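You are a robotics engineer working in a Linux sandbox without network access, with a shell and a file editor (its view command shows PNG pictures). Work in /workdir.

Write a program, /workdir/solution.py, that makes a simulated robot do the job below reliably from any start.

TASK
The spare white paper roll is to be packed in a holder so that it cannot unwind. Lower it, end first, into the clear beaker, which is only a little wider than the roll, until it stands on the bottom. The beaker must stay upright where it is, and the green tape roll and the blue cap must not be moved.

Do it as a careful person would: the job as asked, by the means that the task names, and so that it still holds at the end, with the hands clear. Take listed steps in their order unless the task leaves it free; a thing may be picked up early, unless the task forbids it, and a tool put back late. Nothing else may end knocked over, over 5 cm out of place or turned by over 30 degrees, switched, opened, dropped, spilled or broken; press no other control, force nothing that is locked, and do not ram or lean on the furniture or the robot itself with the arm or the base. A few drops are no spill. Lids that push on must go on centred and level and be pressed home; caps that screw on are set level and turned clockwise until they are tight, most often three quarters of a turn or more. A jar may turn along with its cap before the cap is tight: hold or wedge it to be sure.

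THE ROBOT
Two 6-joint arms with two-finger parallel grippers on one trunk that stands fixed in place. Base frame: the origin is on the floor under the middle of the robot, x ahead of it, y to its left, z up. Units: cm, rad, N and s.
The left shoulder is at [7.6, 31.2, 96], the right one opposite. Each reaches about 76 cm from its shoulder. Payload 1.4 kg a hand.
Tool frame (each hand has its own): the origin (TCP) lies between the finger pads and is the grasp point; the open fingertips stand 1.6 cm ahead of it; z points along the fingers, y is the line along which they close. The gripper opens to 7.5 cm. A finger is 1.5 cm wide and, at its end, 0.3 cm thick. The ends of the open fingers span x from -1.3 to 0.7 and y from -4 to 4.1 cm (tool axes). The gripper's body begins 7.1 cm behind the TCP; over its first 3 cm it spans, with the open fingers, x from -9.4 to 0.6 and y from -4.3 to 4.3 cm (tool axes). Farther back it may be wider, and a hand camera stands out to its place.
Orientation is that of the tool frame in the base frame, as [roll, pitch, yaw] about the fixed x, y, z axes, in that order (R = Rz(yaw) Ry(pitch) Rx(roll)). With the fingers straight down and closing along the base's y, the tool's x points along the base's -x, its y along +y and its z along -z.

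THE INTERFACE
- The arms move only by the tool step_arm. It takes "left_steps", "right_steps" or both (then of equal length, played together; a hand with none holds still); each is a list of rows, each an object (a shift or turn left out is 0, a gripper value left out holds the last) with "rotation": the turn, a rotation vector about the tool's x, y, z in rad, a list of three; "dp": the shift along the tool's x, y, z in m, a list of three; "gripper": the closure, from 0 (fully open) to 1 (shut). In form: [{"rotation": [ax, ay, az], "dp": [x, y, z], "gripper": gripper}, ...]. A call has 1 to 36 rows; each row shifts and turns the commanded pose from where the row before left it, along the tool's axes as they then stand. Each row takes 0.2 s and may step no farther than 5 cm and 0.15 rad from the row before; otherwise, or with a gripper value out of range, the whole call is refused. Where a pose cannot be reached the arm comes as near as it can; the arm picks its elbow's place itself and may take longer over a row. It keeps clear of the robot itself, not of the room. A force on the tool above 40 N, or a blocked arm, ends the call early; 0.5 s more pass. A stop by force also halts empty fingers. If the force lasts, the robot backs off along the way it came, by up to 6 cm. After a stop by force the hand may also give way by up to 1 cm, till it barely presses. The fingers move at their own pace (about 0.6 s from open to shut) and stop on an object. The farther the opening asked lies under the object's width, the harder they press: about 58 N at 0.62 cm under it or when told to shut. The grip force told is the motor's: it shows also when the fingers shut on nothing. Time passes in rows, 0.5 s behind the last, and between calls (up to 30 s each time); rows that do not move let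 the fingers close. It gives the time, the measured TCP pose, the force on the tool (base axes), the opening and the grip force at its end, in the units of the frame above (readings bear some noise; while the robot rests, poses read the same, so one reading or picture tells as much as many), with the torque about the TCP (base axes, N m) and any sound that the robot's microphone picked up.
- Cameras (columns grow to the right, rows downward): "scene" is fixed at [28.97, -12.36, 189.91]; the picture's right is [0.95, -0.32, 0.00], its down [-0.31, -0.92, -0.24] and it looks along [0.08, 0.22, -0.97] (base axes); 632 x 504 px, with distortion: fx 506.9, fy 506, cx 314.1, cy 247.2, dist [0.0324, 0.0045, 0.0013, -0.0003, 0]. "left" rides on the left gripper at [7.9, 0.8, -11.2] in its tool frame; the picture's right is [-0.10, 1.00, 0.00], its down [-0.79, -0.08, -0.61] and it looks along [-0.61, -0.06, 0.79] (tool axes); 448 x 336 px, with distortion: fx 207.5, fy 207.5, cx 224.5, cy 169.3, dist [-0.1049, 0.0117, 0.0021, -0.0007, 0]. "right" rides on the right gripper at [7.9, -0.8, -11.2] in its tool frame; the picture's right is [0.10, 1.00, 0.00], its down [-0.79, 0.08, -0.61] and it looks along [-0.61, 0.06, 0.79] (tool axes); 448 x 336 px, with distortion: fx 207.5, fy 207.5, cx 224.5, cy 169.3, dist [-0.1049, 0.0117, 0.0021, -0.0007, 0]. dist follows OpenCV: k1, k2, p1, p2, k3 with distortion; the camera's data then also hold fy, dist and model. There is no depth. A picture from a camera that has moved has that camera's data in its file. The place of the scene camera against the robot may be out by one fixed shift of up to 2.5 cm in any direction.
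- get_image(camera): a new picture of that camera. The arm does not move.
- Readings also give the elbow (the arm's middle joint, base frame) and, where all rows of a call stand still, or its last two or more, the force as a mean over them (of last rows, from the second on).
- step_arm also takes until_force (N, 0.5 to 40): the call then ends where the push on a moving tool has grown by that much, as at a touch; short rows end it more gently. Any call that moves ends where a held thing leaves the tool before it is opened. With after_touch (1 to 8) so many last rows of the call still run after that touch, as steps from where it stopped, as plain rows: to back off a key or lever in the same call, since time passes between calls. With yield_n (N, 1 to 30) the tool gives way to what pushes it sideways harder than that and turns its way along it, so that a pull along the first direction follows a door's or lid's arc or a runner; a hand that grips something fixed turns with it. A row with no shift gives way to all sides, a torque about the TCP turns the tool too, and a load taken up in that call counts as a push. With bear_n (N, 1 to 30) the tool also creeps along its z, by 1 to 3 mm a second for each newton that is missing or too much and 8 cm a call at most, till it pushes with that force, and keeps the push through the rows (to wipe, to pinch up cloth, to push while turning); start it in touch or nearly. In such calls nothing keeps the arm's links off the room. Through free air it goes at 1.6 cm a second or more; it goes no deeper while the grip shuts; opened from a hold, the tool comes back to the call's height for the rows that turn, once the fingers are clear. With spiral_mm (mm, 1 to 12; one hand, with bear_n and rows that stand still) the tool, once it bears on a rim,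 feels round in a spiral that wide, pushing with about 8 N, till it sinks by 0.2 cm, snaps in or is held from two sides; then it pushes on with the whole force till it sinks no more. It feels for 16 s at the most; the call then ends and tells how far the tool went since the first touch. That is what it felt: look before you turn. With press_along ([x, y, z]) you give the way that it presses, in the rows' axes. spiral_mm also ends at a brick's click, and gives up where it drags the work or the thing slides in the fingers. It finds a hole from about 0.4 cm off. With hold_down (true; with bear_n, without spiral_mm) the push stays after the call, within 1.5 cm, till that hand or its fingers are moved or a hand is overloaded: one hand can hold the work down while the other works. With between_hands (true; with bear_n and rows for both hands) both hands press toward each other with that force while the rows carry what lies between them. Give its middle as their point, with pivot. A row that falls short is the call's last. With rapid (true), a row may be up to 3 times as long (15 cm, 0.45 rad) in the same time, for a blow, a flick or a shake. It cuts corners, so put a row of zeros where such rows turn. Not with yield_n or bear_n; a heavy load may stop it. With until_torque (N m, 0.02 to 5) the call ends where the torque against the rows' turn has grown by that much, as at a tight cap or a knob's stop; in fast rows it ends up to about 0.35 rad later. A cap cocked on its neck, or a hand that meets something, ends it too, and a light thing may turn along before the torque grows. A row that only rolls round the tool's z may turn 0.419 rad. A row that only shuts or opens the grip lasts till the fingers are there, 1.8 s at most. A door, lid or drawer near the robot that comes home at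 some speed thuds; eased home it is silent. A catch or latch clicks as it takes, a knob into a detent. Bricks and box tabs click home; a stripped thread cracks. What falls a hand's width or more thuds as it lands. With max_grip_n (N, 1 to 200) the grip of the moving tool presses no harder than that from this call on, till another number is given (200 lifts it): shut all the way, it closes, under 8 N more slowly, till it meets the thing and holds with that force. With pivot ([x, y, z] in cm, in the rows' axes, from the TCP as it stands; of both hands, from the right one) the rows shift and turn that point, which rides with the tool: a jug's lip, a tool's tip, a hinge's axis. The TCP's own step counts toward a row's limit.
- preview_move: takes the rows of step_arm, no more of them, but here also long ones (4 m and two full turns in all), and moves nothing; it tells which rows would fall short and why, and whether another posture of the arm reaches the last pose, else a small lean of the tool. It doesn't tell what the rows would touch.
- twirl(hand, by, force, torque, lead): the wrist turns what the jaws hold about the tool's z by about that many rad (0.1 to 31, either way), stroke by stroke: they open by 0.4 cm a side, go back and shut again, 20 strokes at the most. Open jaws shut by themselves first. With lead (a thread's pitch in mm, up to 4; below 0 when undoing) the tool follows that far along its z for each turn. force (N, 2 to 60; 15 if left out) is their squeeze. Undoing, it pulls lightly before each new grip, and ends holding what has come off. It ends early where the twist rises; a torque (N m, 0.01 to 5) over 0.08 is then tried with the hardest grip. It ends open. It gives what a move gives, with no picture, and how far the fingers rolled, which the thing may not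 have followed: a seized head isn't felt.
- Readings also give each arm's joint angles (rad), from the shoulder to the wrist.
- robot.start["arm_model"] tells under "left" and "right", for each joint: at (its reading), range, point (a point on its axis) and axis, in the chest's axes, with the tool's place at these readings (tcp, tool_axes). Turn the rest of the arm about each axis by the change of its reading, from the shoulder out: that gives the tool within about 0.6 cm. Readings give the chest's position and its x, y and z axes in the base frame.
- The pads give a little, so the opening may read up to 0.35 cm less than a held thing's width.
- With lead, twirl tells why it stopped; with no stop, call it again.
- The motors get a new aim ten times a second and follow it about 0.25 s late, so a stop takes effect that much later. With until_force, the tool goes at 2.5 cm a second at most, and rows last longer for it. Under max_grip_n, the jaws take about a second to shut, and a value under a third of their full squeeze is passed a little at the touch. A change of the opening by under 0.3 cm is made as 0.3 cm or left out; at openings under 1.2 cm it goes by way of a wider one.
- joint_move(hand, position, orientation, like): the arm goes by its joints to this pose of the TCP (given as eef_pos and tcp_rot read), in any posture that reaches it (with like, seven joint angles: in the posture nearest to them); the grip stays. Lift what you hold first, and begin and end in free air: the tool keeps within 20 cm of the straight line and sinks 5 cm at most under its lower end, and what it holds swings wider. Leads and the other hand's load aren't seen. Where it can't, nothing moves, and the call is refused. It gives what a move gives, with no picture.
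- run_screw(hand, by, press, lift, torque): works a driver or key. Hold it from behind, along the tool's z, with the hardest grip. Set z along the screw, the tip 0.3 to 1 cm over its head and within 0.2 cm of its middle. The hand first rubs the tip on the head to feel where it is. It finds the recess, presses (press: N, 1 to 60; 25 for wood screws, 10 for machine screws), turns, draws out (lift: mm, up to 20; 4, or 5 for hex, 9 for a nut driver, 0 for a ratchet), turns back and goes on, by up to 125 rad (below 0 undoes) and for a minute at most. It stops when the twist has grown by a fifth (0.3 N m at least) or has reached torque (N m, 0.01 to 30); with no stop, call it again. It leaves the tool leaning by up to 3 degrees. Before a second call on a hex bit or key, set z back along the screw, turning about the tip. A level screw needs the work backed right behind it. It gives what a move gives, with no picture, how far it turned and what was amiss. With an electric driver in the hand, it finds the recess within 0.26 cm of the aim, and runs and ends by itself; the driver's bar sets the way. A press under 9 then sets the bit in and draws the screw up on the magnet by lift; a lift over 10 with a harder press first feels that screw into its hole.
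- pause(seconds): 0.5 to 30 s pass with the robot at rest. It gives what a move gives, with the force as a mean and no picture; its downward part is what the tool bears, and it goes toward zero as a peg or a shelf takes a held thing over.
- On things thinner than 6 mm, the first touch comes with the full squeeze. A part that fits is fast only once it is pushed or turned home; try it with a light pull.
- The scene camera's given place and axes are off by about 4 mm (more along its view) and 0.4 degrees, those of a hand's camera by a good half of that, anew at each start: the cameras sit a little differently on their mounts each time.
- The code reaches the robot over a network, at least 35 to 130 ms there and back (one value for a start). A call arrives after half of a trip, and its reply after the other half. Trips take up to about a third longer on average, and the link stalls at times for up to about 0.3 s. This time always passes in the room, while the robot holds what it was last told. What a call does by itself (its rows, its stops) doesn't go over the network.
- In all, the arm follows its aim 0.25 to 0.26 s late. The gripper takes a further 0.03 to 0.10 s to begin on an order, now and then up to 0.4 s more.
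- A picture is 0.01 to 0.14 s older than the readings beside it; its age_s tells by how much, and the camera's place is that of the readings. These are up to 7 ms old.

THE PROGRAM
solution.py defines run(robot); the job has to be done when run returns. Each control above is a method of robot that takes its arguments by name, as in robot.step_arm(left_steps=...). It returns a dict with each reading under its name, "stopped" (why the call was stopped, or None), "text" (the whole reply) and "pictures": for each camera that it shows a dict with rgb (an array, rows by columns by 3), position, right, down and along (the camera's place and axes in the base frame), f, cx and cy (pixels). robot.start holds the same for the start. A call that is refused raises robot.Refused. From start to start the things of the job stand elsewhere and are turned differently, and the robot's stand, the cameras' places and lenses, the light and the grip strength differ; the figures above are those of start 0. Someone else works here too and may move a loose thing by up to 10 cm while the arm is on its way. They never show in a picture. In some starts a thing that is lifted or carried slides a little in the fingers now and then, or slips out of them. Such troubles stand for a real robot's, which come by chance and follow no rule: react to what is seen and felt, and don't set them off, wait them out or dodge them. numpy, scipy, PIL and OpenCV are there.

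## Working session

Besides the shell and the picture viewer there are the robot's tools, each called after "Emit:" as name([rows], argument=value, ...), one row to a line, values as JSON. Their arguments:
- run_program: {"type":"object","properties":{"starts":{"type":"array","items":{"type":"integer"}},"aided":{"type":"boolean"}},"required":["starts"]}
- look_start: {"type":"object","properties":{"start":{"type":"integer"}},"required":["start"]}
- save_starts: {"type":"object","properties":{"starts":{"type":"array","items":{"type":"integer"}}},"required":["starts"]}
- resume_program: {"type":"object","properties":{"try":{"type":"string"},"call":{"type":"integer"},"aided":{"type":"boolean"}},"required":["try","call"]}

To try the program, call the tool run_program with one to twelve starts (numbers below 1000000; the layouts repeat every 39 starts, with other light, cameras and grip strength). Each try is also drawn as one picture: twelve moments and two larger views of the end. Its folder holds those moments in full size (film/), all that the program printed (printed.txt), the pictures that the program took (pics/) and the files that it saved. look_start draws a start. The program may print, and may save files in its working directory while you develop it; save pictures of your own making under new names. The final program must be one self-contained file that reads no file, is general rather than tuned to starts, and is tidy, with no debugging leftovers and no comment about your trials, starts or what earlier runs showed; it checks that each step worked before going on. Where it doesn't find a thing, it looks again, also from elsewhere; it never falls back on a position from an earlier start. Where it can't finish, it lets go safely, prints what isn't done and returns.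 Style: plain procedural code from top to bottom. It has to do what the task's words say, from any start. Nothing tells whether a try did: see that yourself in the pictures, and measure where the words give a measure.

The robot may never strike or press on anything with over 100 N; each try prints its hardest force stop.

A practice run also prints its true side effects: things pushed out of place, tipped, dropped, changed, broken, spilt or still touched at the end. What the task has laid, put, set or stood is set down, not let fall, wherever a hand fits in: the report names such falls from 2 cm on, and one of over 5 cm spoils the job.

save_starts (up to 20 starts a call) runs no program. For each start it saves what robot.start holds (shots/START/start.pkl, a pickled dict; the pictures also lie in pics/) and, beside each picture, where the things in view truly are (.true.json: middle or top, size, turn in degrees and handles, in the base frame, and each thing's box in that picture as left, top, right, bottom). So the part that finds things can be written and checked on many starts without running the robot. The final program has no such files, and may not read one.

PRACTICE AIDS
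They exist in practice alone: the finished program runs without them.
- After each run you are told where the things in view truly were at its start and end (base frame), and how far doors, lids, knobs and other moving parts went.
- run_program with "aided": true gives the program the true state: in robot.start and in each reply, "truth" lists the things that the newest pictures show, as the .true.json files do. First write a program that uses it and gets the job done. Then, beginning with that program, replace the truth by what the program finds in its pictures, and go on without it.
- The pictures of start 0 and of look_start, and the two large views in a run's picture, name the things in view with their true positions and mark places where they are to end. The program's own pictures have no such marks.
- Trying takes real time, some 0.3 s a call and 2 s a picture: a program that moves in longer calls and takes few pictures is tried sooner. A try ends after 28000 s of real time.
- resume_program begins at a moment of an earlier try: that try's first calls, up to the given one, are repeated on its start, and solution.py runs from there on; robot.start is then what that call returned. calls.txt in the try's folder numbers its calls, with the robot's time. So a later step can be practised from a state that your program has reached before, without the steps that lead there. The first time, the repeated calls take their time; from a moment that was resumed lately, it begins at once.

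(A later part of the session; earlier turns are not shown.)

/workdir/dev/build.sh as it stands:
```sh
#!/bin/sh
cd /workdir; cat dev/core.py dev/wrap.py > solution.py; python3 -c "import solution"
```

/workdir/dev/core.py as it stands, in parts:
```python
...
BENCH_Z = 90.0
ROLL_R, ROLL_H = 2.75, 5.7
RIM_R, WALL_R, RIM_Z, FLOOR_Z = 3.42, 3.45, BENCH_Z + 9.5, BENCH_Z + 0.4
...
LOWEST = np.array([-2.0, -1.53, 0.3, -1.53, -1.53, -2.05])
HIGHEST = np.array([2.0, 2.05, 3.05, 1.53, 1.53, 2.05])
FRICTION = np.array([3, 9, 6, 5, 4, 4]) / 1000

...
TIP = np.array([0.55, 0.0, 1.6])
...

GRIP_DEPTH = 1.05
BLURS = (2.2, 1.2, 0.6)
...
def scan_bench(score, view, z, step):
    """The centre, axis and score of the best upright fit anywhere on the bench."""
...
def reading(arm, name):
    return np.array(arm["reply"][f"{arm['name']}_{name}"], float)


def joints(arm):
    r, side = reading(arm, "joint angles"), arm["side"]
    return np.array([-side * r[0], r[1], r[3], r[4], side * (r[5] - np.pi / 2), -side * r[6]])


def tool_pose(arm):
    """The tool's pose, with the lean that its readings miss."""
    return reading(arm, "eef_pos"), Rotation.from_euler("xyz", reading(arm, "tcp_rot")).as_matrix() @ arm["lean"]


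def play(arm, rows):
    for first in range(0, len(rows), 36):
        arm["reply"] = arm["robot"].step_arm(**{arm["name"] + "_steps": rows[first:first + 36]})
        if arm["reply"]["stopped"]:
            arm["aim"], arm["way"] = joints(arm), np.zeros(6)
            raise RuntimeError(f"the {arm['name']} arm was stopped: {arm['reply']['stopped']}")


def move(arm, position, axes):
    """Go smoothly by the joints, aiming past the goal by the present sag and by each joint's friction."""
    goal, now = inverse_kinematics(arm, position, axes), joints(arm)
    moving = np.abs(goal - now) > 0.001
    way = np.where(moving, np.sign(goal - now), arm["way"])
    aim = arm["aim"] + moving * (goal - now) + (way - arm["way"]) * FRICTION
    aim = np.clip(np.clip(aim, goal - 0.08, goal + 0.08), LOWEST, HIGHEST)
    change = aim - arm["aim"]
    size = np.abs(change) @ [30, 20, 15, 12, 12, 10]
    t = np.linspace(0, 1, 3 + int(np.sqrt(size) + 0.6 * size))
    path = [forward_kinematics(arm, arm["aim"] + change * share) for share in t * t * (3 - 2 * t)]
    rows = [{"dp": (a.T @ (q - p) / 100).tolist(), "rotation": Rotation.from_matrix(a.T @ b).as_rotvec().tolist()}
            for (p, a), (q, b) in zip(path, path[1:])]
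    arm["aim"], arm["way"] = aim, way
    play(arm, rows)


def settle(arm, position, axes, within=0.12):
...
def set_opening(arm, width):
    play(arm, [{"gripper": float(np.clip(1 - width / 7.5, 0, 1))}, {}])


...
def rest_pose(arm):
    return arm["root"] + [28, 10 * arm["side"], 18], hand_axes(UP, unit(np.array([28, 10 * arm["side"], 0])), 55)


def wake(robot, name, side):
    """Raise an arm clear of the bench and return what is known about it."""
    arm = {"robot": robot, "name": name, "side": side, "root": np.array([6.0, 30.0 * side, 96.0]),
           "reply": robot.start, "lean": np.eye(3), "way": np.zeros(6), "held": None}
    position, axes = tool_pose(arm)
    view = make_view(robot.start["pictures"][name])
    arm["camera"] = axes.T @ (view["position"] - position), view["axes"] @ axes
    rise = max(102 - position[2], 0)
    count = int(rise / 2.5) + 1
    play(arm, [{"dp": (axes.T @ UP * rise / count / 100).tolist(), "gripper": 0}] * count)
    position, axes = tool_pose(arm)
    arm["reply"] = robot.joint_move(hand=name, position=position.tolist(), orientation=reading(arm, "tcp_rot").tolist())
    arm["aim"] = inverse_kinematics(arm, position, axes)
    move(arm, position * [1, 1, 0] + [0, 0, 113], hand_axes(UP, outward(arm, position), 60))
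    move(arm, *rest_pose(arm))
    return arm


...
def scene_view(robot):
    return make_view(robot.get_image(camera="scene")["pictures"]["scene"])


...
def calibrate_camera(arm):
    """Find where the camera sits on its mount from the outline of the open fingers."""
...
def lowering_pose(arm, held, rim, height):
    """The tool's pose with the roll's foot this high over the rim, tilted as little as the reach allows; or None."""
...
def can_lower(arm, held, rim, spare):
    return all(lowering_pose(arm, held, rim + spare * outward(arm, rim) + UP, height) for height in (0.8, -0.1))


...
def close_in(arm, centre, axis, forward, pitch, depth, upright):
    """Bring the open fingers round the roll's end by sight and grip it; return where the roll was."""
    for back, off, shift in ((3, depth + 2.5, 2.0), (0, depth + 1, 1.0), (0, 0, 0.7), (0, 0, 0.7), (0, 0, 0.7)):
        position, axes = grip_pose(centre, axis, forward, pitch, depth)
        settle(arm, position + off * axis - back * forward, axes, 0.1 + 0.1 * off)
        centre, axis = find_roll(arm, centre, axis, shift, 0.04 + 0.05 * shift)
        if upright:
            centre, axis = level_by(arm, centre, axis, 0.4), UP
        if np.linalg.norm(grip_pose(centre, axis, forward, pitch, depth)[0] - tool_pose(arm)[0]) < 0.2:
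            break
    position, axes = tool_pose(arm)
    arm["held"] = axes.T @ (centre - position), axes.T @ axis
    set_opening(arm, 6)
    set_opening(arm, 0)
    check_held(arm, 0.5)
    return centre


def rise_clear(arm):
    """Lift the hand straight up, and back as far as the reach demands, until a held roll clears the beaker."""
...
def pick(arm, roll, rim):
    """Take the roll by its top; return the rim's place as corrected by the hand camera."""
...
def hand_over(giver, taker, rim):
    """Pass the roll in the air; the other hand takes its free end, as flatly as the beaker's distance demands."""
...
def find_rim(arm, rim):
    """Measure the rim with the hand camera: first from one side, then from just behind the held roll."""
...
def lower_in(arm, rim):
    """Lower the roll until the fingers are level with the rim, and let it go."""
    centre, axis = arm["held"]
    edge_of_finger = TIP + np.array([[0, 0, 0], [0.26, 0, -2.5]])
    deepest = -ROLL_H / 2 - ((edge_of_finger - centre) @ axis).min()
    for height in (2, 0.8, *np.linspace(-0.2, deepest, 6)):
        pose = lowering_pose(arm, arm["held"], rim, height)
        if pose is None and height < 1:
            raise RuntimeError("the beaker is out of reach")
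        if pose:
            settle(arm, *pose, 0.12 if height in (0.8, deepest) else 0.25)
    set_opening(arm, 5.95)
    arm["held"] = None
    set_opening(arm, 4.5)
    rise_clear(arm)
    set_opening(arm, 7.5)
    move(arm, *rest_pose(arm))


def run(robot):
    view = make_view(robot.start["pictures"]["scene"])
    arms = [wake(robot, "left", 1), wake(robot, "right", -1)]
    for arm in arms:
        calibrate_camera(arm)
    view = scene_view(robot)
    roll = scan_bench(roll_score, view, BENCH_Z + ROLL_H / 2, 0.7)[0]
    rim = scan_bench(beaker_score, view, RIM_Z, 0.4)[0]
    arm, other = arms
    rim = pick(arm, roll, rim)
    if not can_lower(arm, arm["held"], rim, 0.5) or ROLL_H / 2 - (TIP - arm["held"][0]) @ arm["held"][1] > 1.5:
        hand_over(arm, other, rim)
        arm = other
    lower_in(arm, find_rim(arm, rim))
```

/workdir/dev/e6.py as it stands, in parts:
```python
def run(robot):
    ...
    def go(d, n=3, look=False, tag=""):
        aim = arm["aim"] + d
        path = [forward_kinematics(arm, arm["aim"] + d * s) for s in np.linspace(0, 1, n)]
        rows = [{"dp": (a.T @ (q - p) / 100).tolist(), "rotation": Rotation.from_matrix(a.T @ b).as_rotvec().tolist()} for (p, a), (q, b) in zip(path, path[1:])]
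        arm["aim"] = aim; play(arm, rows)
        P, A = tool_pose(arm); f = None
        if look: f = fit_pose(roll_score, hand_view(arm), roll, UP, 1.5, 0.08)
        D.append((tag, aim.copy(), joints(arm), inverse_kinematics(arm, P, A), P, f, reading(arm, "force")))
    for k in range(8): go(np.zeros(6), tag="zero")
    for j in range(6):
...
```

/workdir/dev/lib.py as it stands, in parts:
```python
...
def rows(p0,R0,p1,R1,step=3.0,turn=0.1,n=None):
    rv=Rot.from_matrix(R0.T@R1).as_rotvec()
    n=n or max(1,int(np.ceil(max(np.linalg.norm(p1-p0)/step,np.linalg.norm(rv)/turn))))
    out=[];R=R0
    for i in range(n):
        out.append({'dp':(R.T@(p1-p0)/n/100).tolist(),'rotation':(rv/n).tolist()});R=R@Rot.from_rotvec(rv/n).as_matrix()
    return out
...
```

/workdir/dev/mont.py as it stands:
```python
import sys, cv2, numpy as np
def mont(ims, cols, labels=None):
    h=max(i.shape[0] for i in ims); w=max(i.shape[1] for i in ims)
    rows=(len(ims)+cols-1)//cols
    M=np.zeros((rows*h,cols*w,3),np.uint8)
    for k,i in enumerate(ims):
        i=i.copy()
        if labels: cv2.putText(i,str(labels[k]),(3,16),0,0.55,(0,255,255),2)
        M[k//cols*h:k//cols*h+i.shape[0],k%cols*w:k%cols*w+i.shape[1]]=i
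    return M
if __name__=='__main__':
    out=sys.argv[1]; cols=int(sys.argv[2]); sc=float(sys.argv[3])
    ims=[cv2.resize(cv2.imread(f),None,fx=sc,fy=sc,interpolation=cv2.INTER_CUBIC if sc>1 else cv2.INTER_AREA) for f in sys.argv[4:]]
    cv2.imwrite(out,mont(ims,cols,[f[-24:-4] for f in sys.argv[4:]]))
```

```bash
cd /workdir; python3 - <<'E'
import pickle,numpy as np,glob
np.set_printoptions(precision=1,suppress=True,linewidth=230)
for f in sorted(glob.glob('runs/009*/d.pkl')):
    D=pickle.load(open(f,'rb'));print(f)
    Z=[d for d in D if d[0]=='zero'];print('zero lag\n',np.array([(d[1]-d[3])*1000 for d in Z]).T)
    for j in range(6):
        J=[d for d in D if d[0]==f'j{j}']
        print(j,'aim ',np.array([(d[1]-J[0][1])[j]*1000 for d in J]).round().astype(int))
        print(j,'read',np.array([(d[3]-J[0][1])[j]*1000 for d in J]).round().astype(int))
        F=[d[5] for d in J if d[5] is not None];print('   apparent shift (mm)',(F[1][0]-F[0][0])*10,'axis mrad',(F[1][1]-F[0][1])*1000)
E
```

```text
runs/009_start0/d.pkl
zero lag
 [[-1.4 -1.4 -1.4 -0.6 -0.6 -0.6 -0.6 -0.6]
 [ 9.3  8.9  9.   8.7  8.7  8.4  8.4  8.1]
 [-8.7 -8.2 -7.9 -7.  -7.  -6.2 -6.2 -5.4]
 [ 4.9  4.7  4.4  3.8  3.8  3.3  3.3  2.7]
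 [ 7.7  7.7  7.7  5.1  5.1  5.1  5.1  5.1]
 [-1.7 -1.8 -1.8 -1.3 -1.3 -1.3 -1.3 -1.3]]
0 aim  [  0   4   8  12  16  12   8   4   0  -4  -8 -12 -16 -20 -24 -20 -16 -12  -8  -4   0   4   8  12  16  12   8   4   0  -4]
0 read [ -2   0   7   9  14  12   9   9   6   0  -4  -8 -12 -16 -21 -19 -16 -16 -12  -8  -7   0   4   9  13  14  11   9   6   0]
   apparent shift (mm) [0.8 3.1 0.2] axis mrad [-10.2  -2.3  -0.1]
1 aim  [  0   4   8  12  16  12   8   4   0  -4  -8 -12 -16 -20 -24 -20 -16 -12  -8  -4   0   4   8  12  16  12   8   4   0  -4]
1 read [-9 -9 -6  3  6  5  6  5  5  4  5  3  2 -1 -7 -8 -7 -7 -7 -7 -6 -6 -4 -2  5  4  4  4  4  4]
   apparent shift (mm) [ 0.1  1.2 -0.7] axis mrad [ 6.6 -6.3  0.1]
2 aim  [  0   4   8  12  16  12   8   4   0  -4  -8 -12 -16 -20 -24 -20 -16 -12  -8  -4   0   4   8  12  16  12   8   4   0  -4]
2 read [ -1  -3   0   5   9   9   9   6   4   3  -4 -12 -14 -13 -16 -17 -17 -18  -9  -8  -3  -3   2  10  10  12  10   9   3   1]
   apparent shift (mm) [ 0.4  1.3 -0. ] axis mrad [10.2  8.7 -0.1]
3 aim  [  0   4   8  12  16  12   8   4   0  -4  -8 -12 -16 -20 -24 -20 -16 -12  -8  -4   0   4   8  12  16  12   8   4   0  -4]
3 read [ -1  -3   6   6  14  15   7   7   0   0  -6  -6  -4 -16 -17 -16 -13 -13 -13  -3  -3   0   0   8   7  11   8   8   5   5]
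   apparent shift (mm) [-0.2  0.6 -0.1] axis mrad [11.2  1.4  0.1]
4 aim  [  0   4   8  12  16  12   8   4   0  -4  -8 -12 -16 -20 -24 -20 -16 -12  -8  -4   0   4   8  12  16  12   8   4   0  -4]
4 read [  0  -1   0  10  10  10   9   9   3   2   0  -6  -9 -12 -17 -17 -17 -19 -13  -7  -7   4   4   3  15  15  16   1   1   3]
   apparent shift (mm) [ 0.1  0.6 -0.4] axis mrad [ 1.6 -8.6  0.1]
5 aim  [  0   4   8  12  16  12   8   4   0  -4  -8 -12 -16 -20 -24 -20 -16 -12  -8  -4   0   4   8  12  16  12   8   4   0  -4]
5 read [ -1  -1   4   4  10  10   9   7   7   0   0  -6  -6 -14 -14 -14 -14 -13 -13 -12  -5  -5   2   2   7   7   7   7   4   4]
   apparent shift (mm) [0.1 0.4 0.2] axis mrad [-5.9 -1.3 -0. ]
runs/009_start8/d.pkl
zero lag
 [[ -0.   -0.   -0.3  -0.3  -0.3  -0.   -0.3  -0.4]
 [  7.2   7.2   7.5   7.4   7.4   7.3   6.7   7.1]
 [ 13.1  13.1  12.4  12.1  12.1  11.7  12.7  12.3]
 [-19.5 -19.5 -19.1 -18.7 -18.7 -18.3 -19.6 -19.6]
 [  0.4   0.4   0.6   0.6   0.6   0.4   0.7   0.7]
 [ -6.9  -6.9  -7.   -7.   -7.   -6.9  -7.   -7. ]]
0 aim  [  0   4   8  12  16  12   8   4   0  -4  -8 -12 -16 -20 -24 -20 -16 -12  -8  -4   0   4   8  12  16  12   8   4   0  -4]
0 read [ -3  -1   3   7   8  11   8   6   1   1  -3  -6 -13 -14 -17 -15 -16 -12 -10  -7  -3  -1   4  11  13  12  10   8   4   1]
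   apparent shift (mm) [ 0.3  2.9 -0.4] axis mrad [-7.2 -9.4 -0.1]
1 aim  [  0   4   8  12  16  12   8   4   0  -4  -8 -12 -16 -20 -24 -20 -16 -12  -8  -4   0   4   8  12  16  12   8   4   0  -4]
1 read [ -7  -4  -4   3   6   6   5   5   4   4   4   2   0 -13 -12 -13 -13 -13 -13 -12  -9  -9  -2   1   6   6   6   6   5   4]
   apparent shift (mm) [-0.3 -0.5 -0.7] axis mrad [ -9.8 -11.3  -0.2]
2 aim  [  0   4   8  12  16  12   8   4   0  -4  -8 -12 -16 -20 -24 -20 -16 -12  -8  -4   0   4   8  12  16  12   8   4   0  -4]
2 read [  0   0   5   6  15  14  14  10   5  -1  -1  -2  -7 -19 -20 -20 -18 -17  -8  -2  -2   1  10  11  12  12  13  13   8   2]
   apparent shift (mm) [-0.   0.  -0.4] axis mrad [-11.3   4.2  -0.1]
3 aim  [  0   4   8  12  16  12   8   4   0  -4  -8 -12 -16 -20 -24 -20 -16 -12  -8  -4   0   4   8  12  16  12   8   4   0  -4]
3 read [ -3  -4   3   2  10  10  11   9   8   5  -7  -7  -7  -7 -16 -15 -13 -13  -9 -13 -12   5   5   5   4   5   7   1   1  -2]
   apparent shift (mm) [-0.2 -0.4 -0.3] axis mrad [-0.2  1.2  0. ]
4 aim  [  0   4   8  12  16  12   8   4   0  -4  -8 -12 -16 -20 -24 -20 -16 -12  -8  -4   0   4   8  12  16  12   8   4   0  -4]
4 read [ -5   7   5   7  17  13  14   3   5  -4  -4  -8  -9 -13 -19 -19 -17 -17 -10  -9  -3  -2   6   6  13  13  10   2   3   4]
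   apparent shift (mm) [-0.2 -0.5 -0. ] axis mrad [-3.9 -0.8 -0. ]
5 aim  [  0   4   8  12  16  12   8   4   0  -4  -8 -12 -16 -20 -24 -20 -16 -12  -8  -4   0   4   8  12  16  12   8   4   0  -4]
5 read [ -4   2   2   8   8   9   8   4   2   3  -3  -3  -3 -17 -19 -19 -19 -11 -11  -6  -6   0   0   5  10  10   9   9   8   8]
   apparent shift (mm) [ 0.   0.3 -0.1] axis mrad [-7.  -5.7 -0.1]
```

```bash
cd /workdir; python3 - <<'E'
s=open('dev/core.py').read()
def rep(a,b):
    global s
    assert s.count(a)==1,(s.count(a),a)
    s=s.replace(a,b)
rep("FRICTION = np.array([3, 9, 6, 5, 4, 4]) / 1000","FRICTION = np.array([5, 11, 5.5, 5, 4, 5]) / 1000\nCLOSE_ENOUGH = np.array([1.5, 1.2, 2, 3, 5, 8]) / 1000\nSWING_PLAY = 0.0027")
rep("GRIP_DEPTH = 1.05","GRIP_DEPTH = 1.15")
rep("return np.array([-side * r[0], r[1]","return np.array([arm[\"slack\"] - side * r[0], r[1]")
rep('''    return reading(arm, "eef_pos"), Rotation.from_euler("xyz", reading(arm, "tcp_rot")).as_matrix() @ arm["lean"]
''','''    swing = Rotation.from_euler("z", arm["slack"]).as_matrix()
    return (arm["root"] + swing @ (reading(arm, "eef_pos") - arm["root"]),
            swing @ Rotation.from_euler("xyz", reading(arm, "tcp_rot")).as_matrix() @ arm["lean"])
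''')
rep('''        arm["reply"] = arm["robot"].step_arm(**{arm["name"] + "_steps": rows[first:first + 36]})
''','''        before = joints(arm)[0]
        arm["reply"] = arm["robot"].step_arm(**{arm["name"] + "_steps": rows[first:first + 36]})
        arm["slack"] = np.clip(arm["slack"] + before - joints(arm)[0], -SWING_PLAY, SWING_PLAY)
''')
rep('''            arm["aim"], arm["way"] = joints(arm), np.zeros(6)
''','''            arm["aim"] = joints(arm)
''')
rep('''    moving = np.abs(goal - now) > 0.001
    way = np.where(moving, np.sign(goal - now), arm["way"])
    aim = arm["aim"] + moving * (goal - now) + (way - arm["way"]) * FRICTION
    aim = np.clip(np.clip(aim, goal - 0.08, goal + 0.08), LOWEST, HIGHEST)
''','''    way = np.sign(goal - now) * (np.abs(goal - now) > CLOSE_ENOUGH)
    aim = np.clip(np.where(way, goal + arm["sag"] + way * FRICTION, arm["aim"]), LOWEST, HIGHEST)
''')
rep('''    arm["aim"], arm["way"] = aim, way
    play(arm, rows)
''','''    arm["aim"] = aim
    play(arm, rows)
    missed = aim - way * FRICTION - arm["sag"] - joints(arm)
    arm["sag"] = np.clip(arm["sag"] + 0.6 * np.abs(way) * missed, -0.06, 0.06)
''')
rep('"way": np.zeros(6), "held": None}','"sag": np.zeros(6), "slack": 0.0, "held": None}')
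rep('''    for height in (2, 0.8, *np.linspace(-0.2, deepest, 6)):
        pose = lowering_pose(arm, arm["held"], rim, height)
        if pose is None and height < 1:
            raise RuntimeError("the beaker is out of reach")
        if pose:
            settle(arm, *pose, 0.12 if height in (0.8, deepest) else 0.25)
''','''    for height in (2.2, 1.6, 1.1, 0.6, 0, -0.7, *np.linspace(-1.5, deepest + 0.5, 4), deepest):
        pose = lowering_pose(arm, arm["held"], rim, height)
        if pose is None and height < 1:
            raise RuntimeError("the beaker is out of reach")
        if pose:
            settle(arm, *pose, 0.2 if height in (0.6, deepest) else 0.4)
''')
rep("settle(arm, position + off * axis - back * forward, axes, 0.1 + 0.1 * off)","settle(arm, position + off * axis - back * forward, axes, 0.2 + 0.1 * off)")
rep("tool_pose(arm)[0]) < 0.2:\n            break","tool_pose(arm)[0]) < 0.25:\n            break")
s=s[:s.index("def run(robot):")]+'''def run(robot):
    arms = [wake(robot, "left", 1), wake(robot, "right", -1)]
    for arm in arms:
        calibrate_camera(arm)
    for _ in range(3):
        try:
            view = scene_view(robot)
            roll = scan_bench(roll_score, view, BENCH_Z + ROLL_H / 2, 0.7)[0]
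            rim = scan_bench(beaker_score, view, RIM_Z, 0.4)[0]
            arm, other = arms
            rim = pick(arm, roll, rim)
            if not can_lower(arm, arm["held"], rim, 0.5) or ROLL_H / 2 - (TIP - arm["held"][0]) @ arm["held"][1] > 1.6:
                hand_over(arm, other, rim)
                arm = other
            lower_in(arm, find_rim(arm, rim))
            return
        except RuntimeError as trouble:
            print("TROUBLE", trouble)
            for arm in arms:
                if reading(arm, "gripper_width") > 4.9 and reading(arm, "gripper_width") < 5.8:
                    return
                set_opening(arm, 7.5)
                rise_clear(arm)
                move(arm, *rest_pose(arm))
'''
open('dev/core.py','w').write(s)
E
dev/build.sh
cat > dev/rep.sh <<'E'
#!/bin/sh
# short report of runs matching a prefix
cd /workdir; for r in runs/$1*; do echo "## $r"; grep -E "RELEASE|TROUBLE|!!|== (pick|hand_over)|Error|plan|beak|held|NOTE" $r/printed.txt | sed 's/lean[^t]*t /t /; s/np.float64//g; s/array//g' | cut -c1-${2:-170}; done
E
chmod +x dev/rep.sh
```

```text
(no output)
```

Emit:
run_program(starts=[27,0], aided=true)

```text
start 27: the program ran to its end; ended at 184 s after 86 calls; force stops 0; side effects: roll is still touched; picture: runs/010_start27/film.png
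truly, at the start (base frame, cm): paper roll middle [55.1, 11.8, 92.8], turned 44.0 degrees; lab beaker middle [61.5, 1.7, 94.7], turned -97.0 degrees; insulating tape middle [65.4, 13.7, 90.9], turned -68.0 degrees; cap middle [58.0, 24.5, 91.3], turned -90.0 degrees; blue crate middle [55.5, -48.5, 95.2], turned -90.0 degrees
truly, at the end (base frame, cm): paper roll middle [58.8, 1.8, 108.9], turned 37.0 degrees; lab beaker middle [61.5, 1.7, 94.7], turned -97.0 degrees; insulating tape middle [65.4, 13.7, 90.9], turned -68.0 degrees; cap middle [58.0, 24.5, 91.3], turned -90.0 degrees; blue crate middle [55.5, -48.5, 95.2], turned -90.0 degrees
 lean [-0.38  3.73  0.01] t 103.3
   !! stopped stopped in row 7 (left hand): the held thing left the tool; the commanded pose is now the measured one
TROUBLE the left arm was stopped: stopped in row 7 (left hand): the held thing left the tool; the commanded pose is now the measured one
  opening 7.5 7.52
  opening 7.5 7.52
  scan#14 roll_score (array([53.8 , 11.18, 92.85]), array([-0., -0.,  1.]), np.float64(3.301230575040211)) err [-1.8  -0.52  0.05]
  scan#15 beaker_score (array([59.55,  1.37, 99.5 ]), array([ 0., -0.,  1.]), np.float64(1.3639567708950036)) err [-1.93 -0.13  0.  ]
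== pick 126.0
  fit#16 left roll s=2.83 at [55.28 10.6  93.55] moved [ 1.48 -0.59  0.7 ] daxis [ 0.    0.01 -0.  ] err [-0.32 -1.1   0.75]
  plan (array([ 0.93, -0.36,  0.  ]), 40, 1.15)
== close_in 144.4
  settle [ 52.24  11.88 100.32] [0.22] first [ 0.13 -0.07  0.16] last [ 0.13 -0.07  0.16] F [0.8 0.9 2.6] q3 1.73
  fit#17 left roll s=2.37 at [55.53 11.33 93.87] moved [0.25 0.65 0.35] daxis [-0.01  0.   -0.  ] err [-0.07 -0.37  1.07]
  settle [55.26 11.43 99.16] [0.36] first [-0.18 -0.21 -0.24] last [-0.18 -0.21 -0.24] F [-5.1  1.7 -2. ] q3 1.64
  fit#18 left roll s=2.06 at [55.59 11.5  93.92] moved [0.08 0.17 0.06] daxis [-0.01 -0.   -0.  ] err [-0.01 -0.2   1.12]
  settle [55.32 11.59 97.06] [0.49, 0.1] first [0.08 0.1  0.48] last [-0.04  0.08 -0.04] F [ 1.  -0.1  1.5] q3 1.70
  fit#19 left roll s=1.70 at [55.57 11.48 93.93] moved [ 0.   -0.02  0.02] daxis [ 0.   -0.01 -0.  ] err [-0.03 -0.22  1.13]
  opening 6 6.0
  opening 0 5.36
  fit#20 left roll s=1.66 at [55.56 11.49 93.92] moved [0.01 0.06 0.02] daxis [ 0.01 -0.01 -0.  ] err [ 0.06 -0.21  1.02]
  held left [ 2.14 -0.01  2.23] pitch 39.5 depth 1.23 w 5.36 lean [-0.5   4.13  0.04] t 156.8
  fit#21 left roll s=1.56 at [ 55.49  11.56 107.32] moved [-0.08  0.01 -0.63] daxis [ 0.02  0.   -0.  ] err [-0.01 -0.14  1.12]
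  held left [ 2.67 -0.03  2.57] pitch 38.3 depth 0.58 w 5.32 lean [-0.5   4.13  0.04] t 164.2
== find_rim 164.2
  settle [ 58.53  12.86 110.57] [0.27] first [-0.04  0.06 -0.26] last [-0.04  0.06 -0.26] F [-7.   1.5 -4.7] q3 1.01
  fit#22 left roll s=1.69 at [ 58.82  12.75 106.61] moved [ 0.03 -0.02 -0.  ] daxis [-0. -0.  0.] err [ 0.02 -0.05  1.11]
  held left [ 2.65 -0.04  2.6 ] pitch 38.4 depth 0.58 w 5.32 lean [-0.5   4.13  0.04] t 168.2
  fit#23 left beak s=2.13 at [ 60.84   1.55 100.56] moved [-0.48 -0.11 -0.02] daxis [-0.  0. -0.] err [-0.64  0.05  1.06]
TROUBLE the left hand doesn't get to its place

start 0: the program ran to its end; ended at 149 s after 76 calls; force stops 0; side effects: none; picture: runs/010_start0/film.png
truly, at the start (base frame, cm): paper roll middle [59.7, 26.0, 92.8], turned -17.0 degrees; lab beaker middle [51.4, 14.1, 94.7], turned -42.0 degrees; insulating tape middle [65.8, 38.9, 90.9], turned 159.0 degrees; cap middle [58.0, 40.0, 91.3], turned -90.0 degrees; blue crate middle [55.5, -53.5, 95.2], turned -90.0 degrees
truly, at the end (base frame, cm): paper roll middle [51.5, 14.2, 93.2], turned -36.0 degrees; lab beaker middle [51.6, 14.4, 94.7], turned -50.0 degrees; insulating tape middle [65.8, 38.9, 90.9], turned 159.0 degrees; cap middle [58.0, 40.0, 91.3], turned -90.0 degrees; blue crate middle [55.5, -53.5, 95.2], turned -90.0 degrees
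  0.   -0.02] daxis [-0.   -0.01  0.  ] err [ 0.2   0.04 -0.05]
  held left [ 2.26 -0.01  2.2 ] pitch 39.7 depth 1.15 w 5.35 lean [-3.11  0.66  2.67] t 103.5
== find_rim 103.5
  settle [ 46.62  24.61 109.54] [0.17] first [-0.    0.07 -0.16] last [-0.    0.07 -0.16] F [0.5 1.  0.3] q3 1.64
  fit#15 left roll s=1.20 at [ 46.82  24.68 106.23] moved [-0.03  0.01 -0.  ] daxis [ 0. -0. -0.] err [ 0.22 -0.02 -0.07]
  held left [ 2.28 -0.    2.18] pitch 39.5 depth 1.15 w 5.35 lean [-3.11  0.66  2.67] t 111.3
  fit#16 left beak s=1.80 at [51.87 14.21 99.4 ] moved [ 0.16 -0.08 -0.05] daxis [-0.01  0.01 -0.  ] err [ 0.32  0.24 -0.1 ]
  settle [ 51.5   13.5  107.86] [0.22] first [-0.02 -0.14  0.17] last [-0.02 -0.14  0.17] F [-3.1  1.8 -2.8] q3 1.42
  fit#17 left roll s=1.27 at [ 51.71  13.25 104.87] moved [ 0.02 -0.01 -0.01] daxis [-0. -0.  0.] err [0.21 0.05 0.07]
  held left [ 2.27 -0.01  2.21] pitch 39.7 depth 1.14 w 5.35 lean [-3.49  1.16  3.11] t 117.8
  fit#18 left beak s=1.33 at [51.45 14.17 99.54] moved [-0.35 -0.16  0.29] daxis [-0.01  0.01 -0.  ] err [-0.1   0.2   0.04]
== lower_in 117.8
  settle [ 51.19  14.31 107.75] [0.31] first [ 0.05 -0.2   0.24] last [ 0.05 -0.2   0.24] F [ 4.1 -2.   1.8] q3 1.47
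  settle [ 51.19  14.31 107.15] [0.23] first [-0.03 -0.15  0.17] last [-0.03 -0.15  0.17] F [ 4.2 -2.   2.4] q3 1.49
  settle [ 51.19  14.31 106.65] [0.06] first [ 0.04 -0.04  0.04] last [ 0.04 -0.04  0.04] F [ 3.9 -2.1  0.8] q3 1.52
  settle [ 51.19  14.31 106.15] [0.07] first [-0.   -0.03  0.07] last [-0.   -0.03  0.07] F [ 4.  -0.3  1.3] q3 1.54
  settle [ 51.19  14.31 105.55] [0.29] first [ 0.03 -0.02  0.29] last [ 0.03 -0.02  0.29] F [ 2.9 -1.   1.7] q3 1.55
  settle [ 51.19  14.31 104.85] [0.03] first [-0.02  0.    0.01] last [-0.02  0.    0.01] F [ 4.2 -1.9  0.3] q3 1.59
  settle [ 51.19  14.31 104.05] [0.1] first [-0.03  0.01 -0.09] last [-0.03  0.01 -0.09] F [ 4.2 -1.3  0.9] q3 1.63
  settle [ 51.19  14.31 103.2 ] [0.04] first [0.02 0.   0.03] last [0.02 0.   0.03] F [ 4.6 -1.1  0.7] q3 1.66
  settle [ 51.19  14.31 102.34] [0.07] first [ 0.02 -0.01  0.07] last [ 0.02 -0.01  0.07] F [ 7.4 -3.2  2. ] q3 1.70
  settle [ 51.19  14.31 101.49] [0.09] first [ 0.08  0.01 -0.04] last [ 0.08  0.01 -0.04] F [ 0.4 -1.4  0.7] q3 1.73
  settle [ 51.19  14.31 100.99] [0.03] first [-0.01  0.02 -0.01] last [-0.01  0.02 -0.01] F [ 0.4 -0.7  1.3] q3 1.74
  RELEASE roll-rim [-0.25  0.23 -1.8 ] tilts 1 0 fall 4.5
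  opening 5.95 5.81
  opening 4.5 4.44
  opening 7.5 7.46
```

```bash
cd /workdir; dev/rep.sh 010; grep -B3 -A3 "stopped" runs/010_start27/printed.txt | cut -c1-150 | head -30; python3 dev/show.py '010_start27:23' '010_start0:16,18,19' -f
```

```text
## runs/010_start0
   !! reach ['right hand out of reach, approached as far as the arm can: row 6 (row 6: joint 4 at its end (1 is at the shoulder); short by 1.1 cm and 0.0 rad)']
  scan#1 beaker_score (([50.71, 14.09, 99.5 ]), ([-0., -0.,  1.]), (1.1699688193179605)) err [-0.84  0.13 -0.  ]
== pick 19.1
  plan (([ 1.  , -0.07,  0.  ]), 40, 1.15)
  held left [ 2.18 -0.01  2.14] pitch 39.5 depth 1.25 w 5.35 t 46.4
   !! stopped stopped in row 7 (left hand): the held thing left the tool; the commanded pose is now the measured one
TROUBLE the left arm was stopped: stopped in row 7 (left hand): the held thing left the tool; the commanded pose is now the measured one
  scan#8 beaker_score (([50.72, 14.09, 99.5 ]), ([ 0., -0.,  1.]), (1.1941200617400203)) err [-0.82  0.13 -0.  ]
== pick 68.8
  plan (([ 1.  , -0.06,  0.  ]), 40, 1.15)
  held left [ 2.23 -0.01  2.22] pitch 39.7 depth 1.16 w 5.35 t 95.8
  held left [ 2.26 -0.01  2.2 ] pitch 39.7 depth 1.15 w 5.35 t 103.5
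  held left [ 2.28 -0.    2.18] pitch 39.5 depth 1.15 w 5.35 t 111.3
  fit#16 left beak s=1.80 at [51.87 14.21 99.4 ] moved [ 0.16 -0.08 -0.05] daxis [-0.01  0.01 -0.  ] err [ 0.32  0.24 -0.1 ]
  held left [ 2.27 -0.01  2.21] pitch 39.7 depth 1.14 w 5.35 t 117.8
  fit#18 left beak s=1.33 at [51.45 14.17 99.54] moved [-0.35 -0.16  0.29] daxis [-0.01  0.01 -0.  ] err [-0.1   0.2   0.04]
  RELEASE roll-rim [-0.25  0.23 -1.8 ] tilts 1 0 fall 4.5
## runs/010_start27
  scan#1 beaker_score (([59.54,  1.37, 99.5 ]), ([0., 0., 1.]), (1.3643822646925214)) err [-1.93 -0.13 -0.  ]
== pick 20.3
  plan (([ 0.93, -0.37,  0.  ]), 40, 1.15)
  held left [ 2.17 -0.02  2.19] pitch 40.5 depth 1.23 w 5.36 t 51.7
   !! stopped stopped in row 7 (left hand): the held thing left the tool; the commanded pose is now the measured one
TROUBLE the left arm was stopped: stopped in row 7 (left hand): the held thing left the tool; the commanded pose is now the measured one
  scan#8 beaker_score (([59.55,  1.37, 99.5 ]), ([-0.,  0.,  1.]), (1.36163734361961)) err [-1.93 -0.13 -0.  ]
== pick 74.3
  plan (([ 0.93, -0.37,  0.  ]), 40, 1.15)
  held left [ 2.36 -0.01  2.25] pitch 39.3 depth 1.03 w 5.36 t 103.3
   !! stopped stopped in row 7 (left hand): the held thing left the tool; the commanded pose is now the measured one
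TROUBLE the left arm was stopped: stopped in row 7 (left hand): the held thing left the tool; the commanded pose is now the measured one
  scan#15 beaker_score (([59.55,  1.37, 99.5 ]), ([ 0., -0.,  1.]), (1.3639567708950036)) err [-1.93 -0.13  0.  ]
== pick 126.0
  plan (([ 0.93, -0.36,  0.  ]), 40, 1.15)
  held left [ 2.14 -0.01  2.23] pitch 39.5 depth 1.23 w 5.36 t 156.8
  held left [ 2.67 -0.03  2.57] pitch 38.3 depth 0.58 w 5.32 t 164.2
  held left [ 2.65 -0.04  2.6 ] pitch 38.4 depth 0.58 w 5.32 t 168.2
  fit#23 left beak s=2.13 at [ 60.84   1.55 100.56] moved [-0.48 -0.11 -0.02] daxis [-0.  0. -0.] err [-0.64  0.05  1.06]
TROUBLE the left hand doesn't get to its place
  opening 0 5.36
  fit#6 left roll s=1.66 at [55.19 11.56 93.94] moved [0.03 0.11 0.02] daxis [-0. -0. -0.] err [ 0.09 -0.24  1.04]
  held left [ 2.17 -0.02  2.19] pitch 40.5 depth 1.23 w 5.36 lean [-0.57  3.34  0.3 ] t 51.7
   !! stopped stopped in row 7 (left hand): the held thing left the tool; the commanded pose is now the measured one
TROUBLE the left arm was stopped: stopped in row 7 (left hand): the held thing left the tool; the commanded pose is now the measured one
  opening 7.5 7.52
  opening 7.5 7.52
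  scan#7 roll_score (array([53.36, 11.08, 92.85]), array([-0.,  0.,  1.]), np.float64(3.2946488156553877)) err [-1.74 -0.52  0.05]
--
  opening 0 5.36
  fit#13 left roll s=1.67 at [55.14 11.34 93.92] moved [-0.02  0.    0.02] daxis [ 0.   -0.01 -0.  ] err [ 0.04 -0.26  1.12]
  held left [ 2.36 -0.01  2.25] pitch 39.3 depth 1.03 w 5.36 lean [-0.38  3.73  0.01] t 103.3
   !! stopped stopped in row 7 (left hand): the held thing left the tool; the commanded pose is now the measured one
TROUBLE the left arm was stopped: stopped in row 7 (left hand): the held thing left the tool; the commanded pose is now the measured one
  opening 7.5 7.52
  opening 7.5 7.52
  scan#14 roll_score (array([53.8 , 11.18, 92.85]), array([-0., -0.,  1.]), np.float64(3.301230575040211)) err [-1.8  -0.52  0.05]
```

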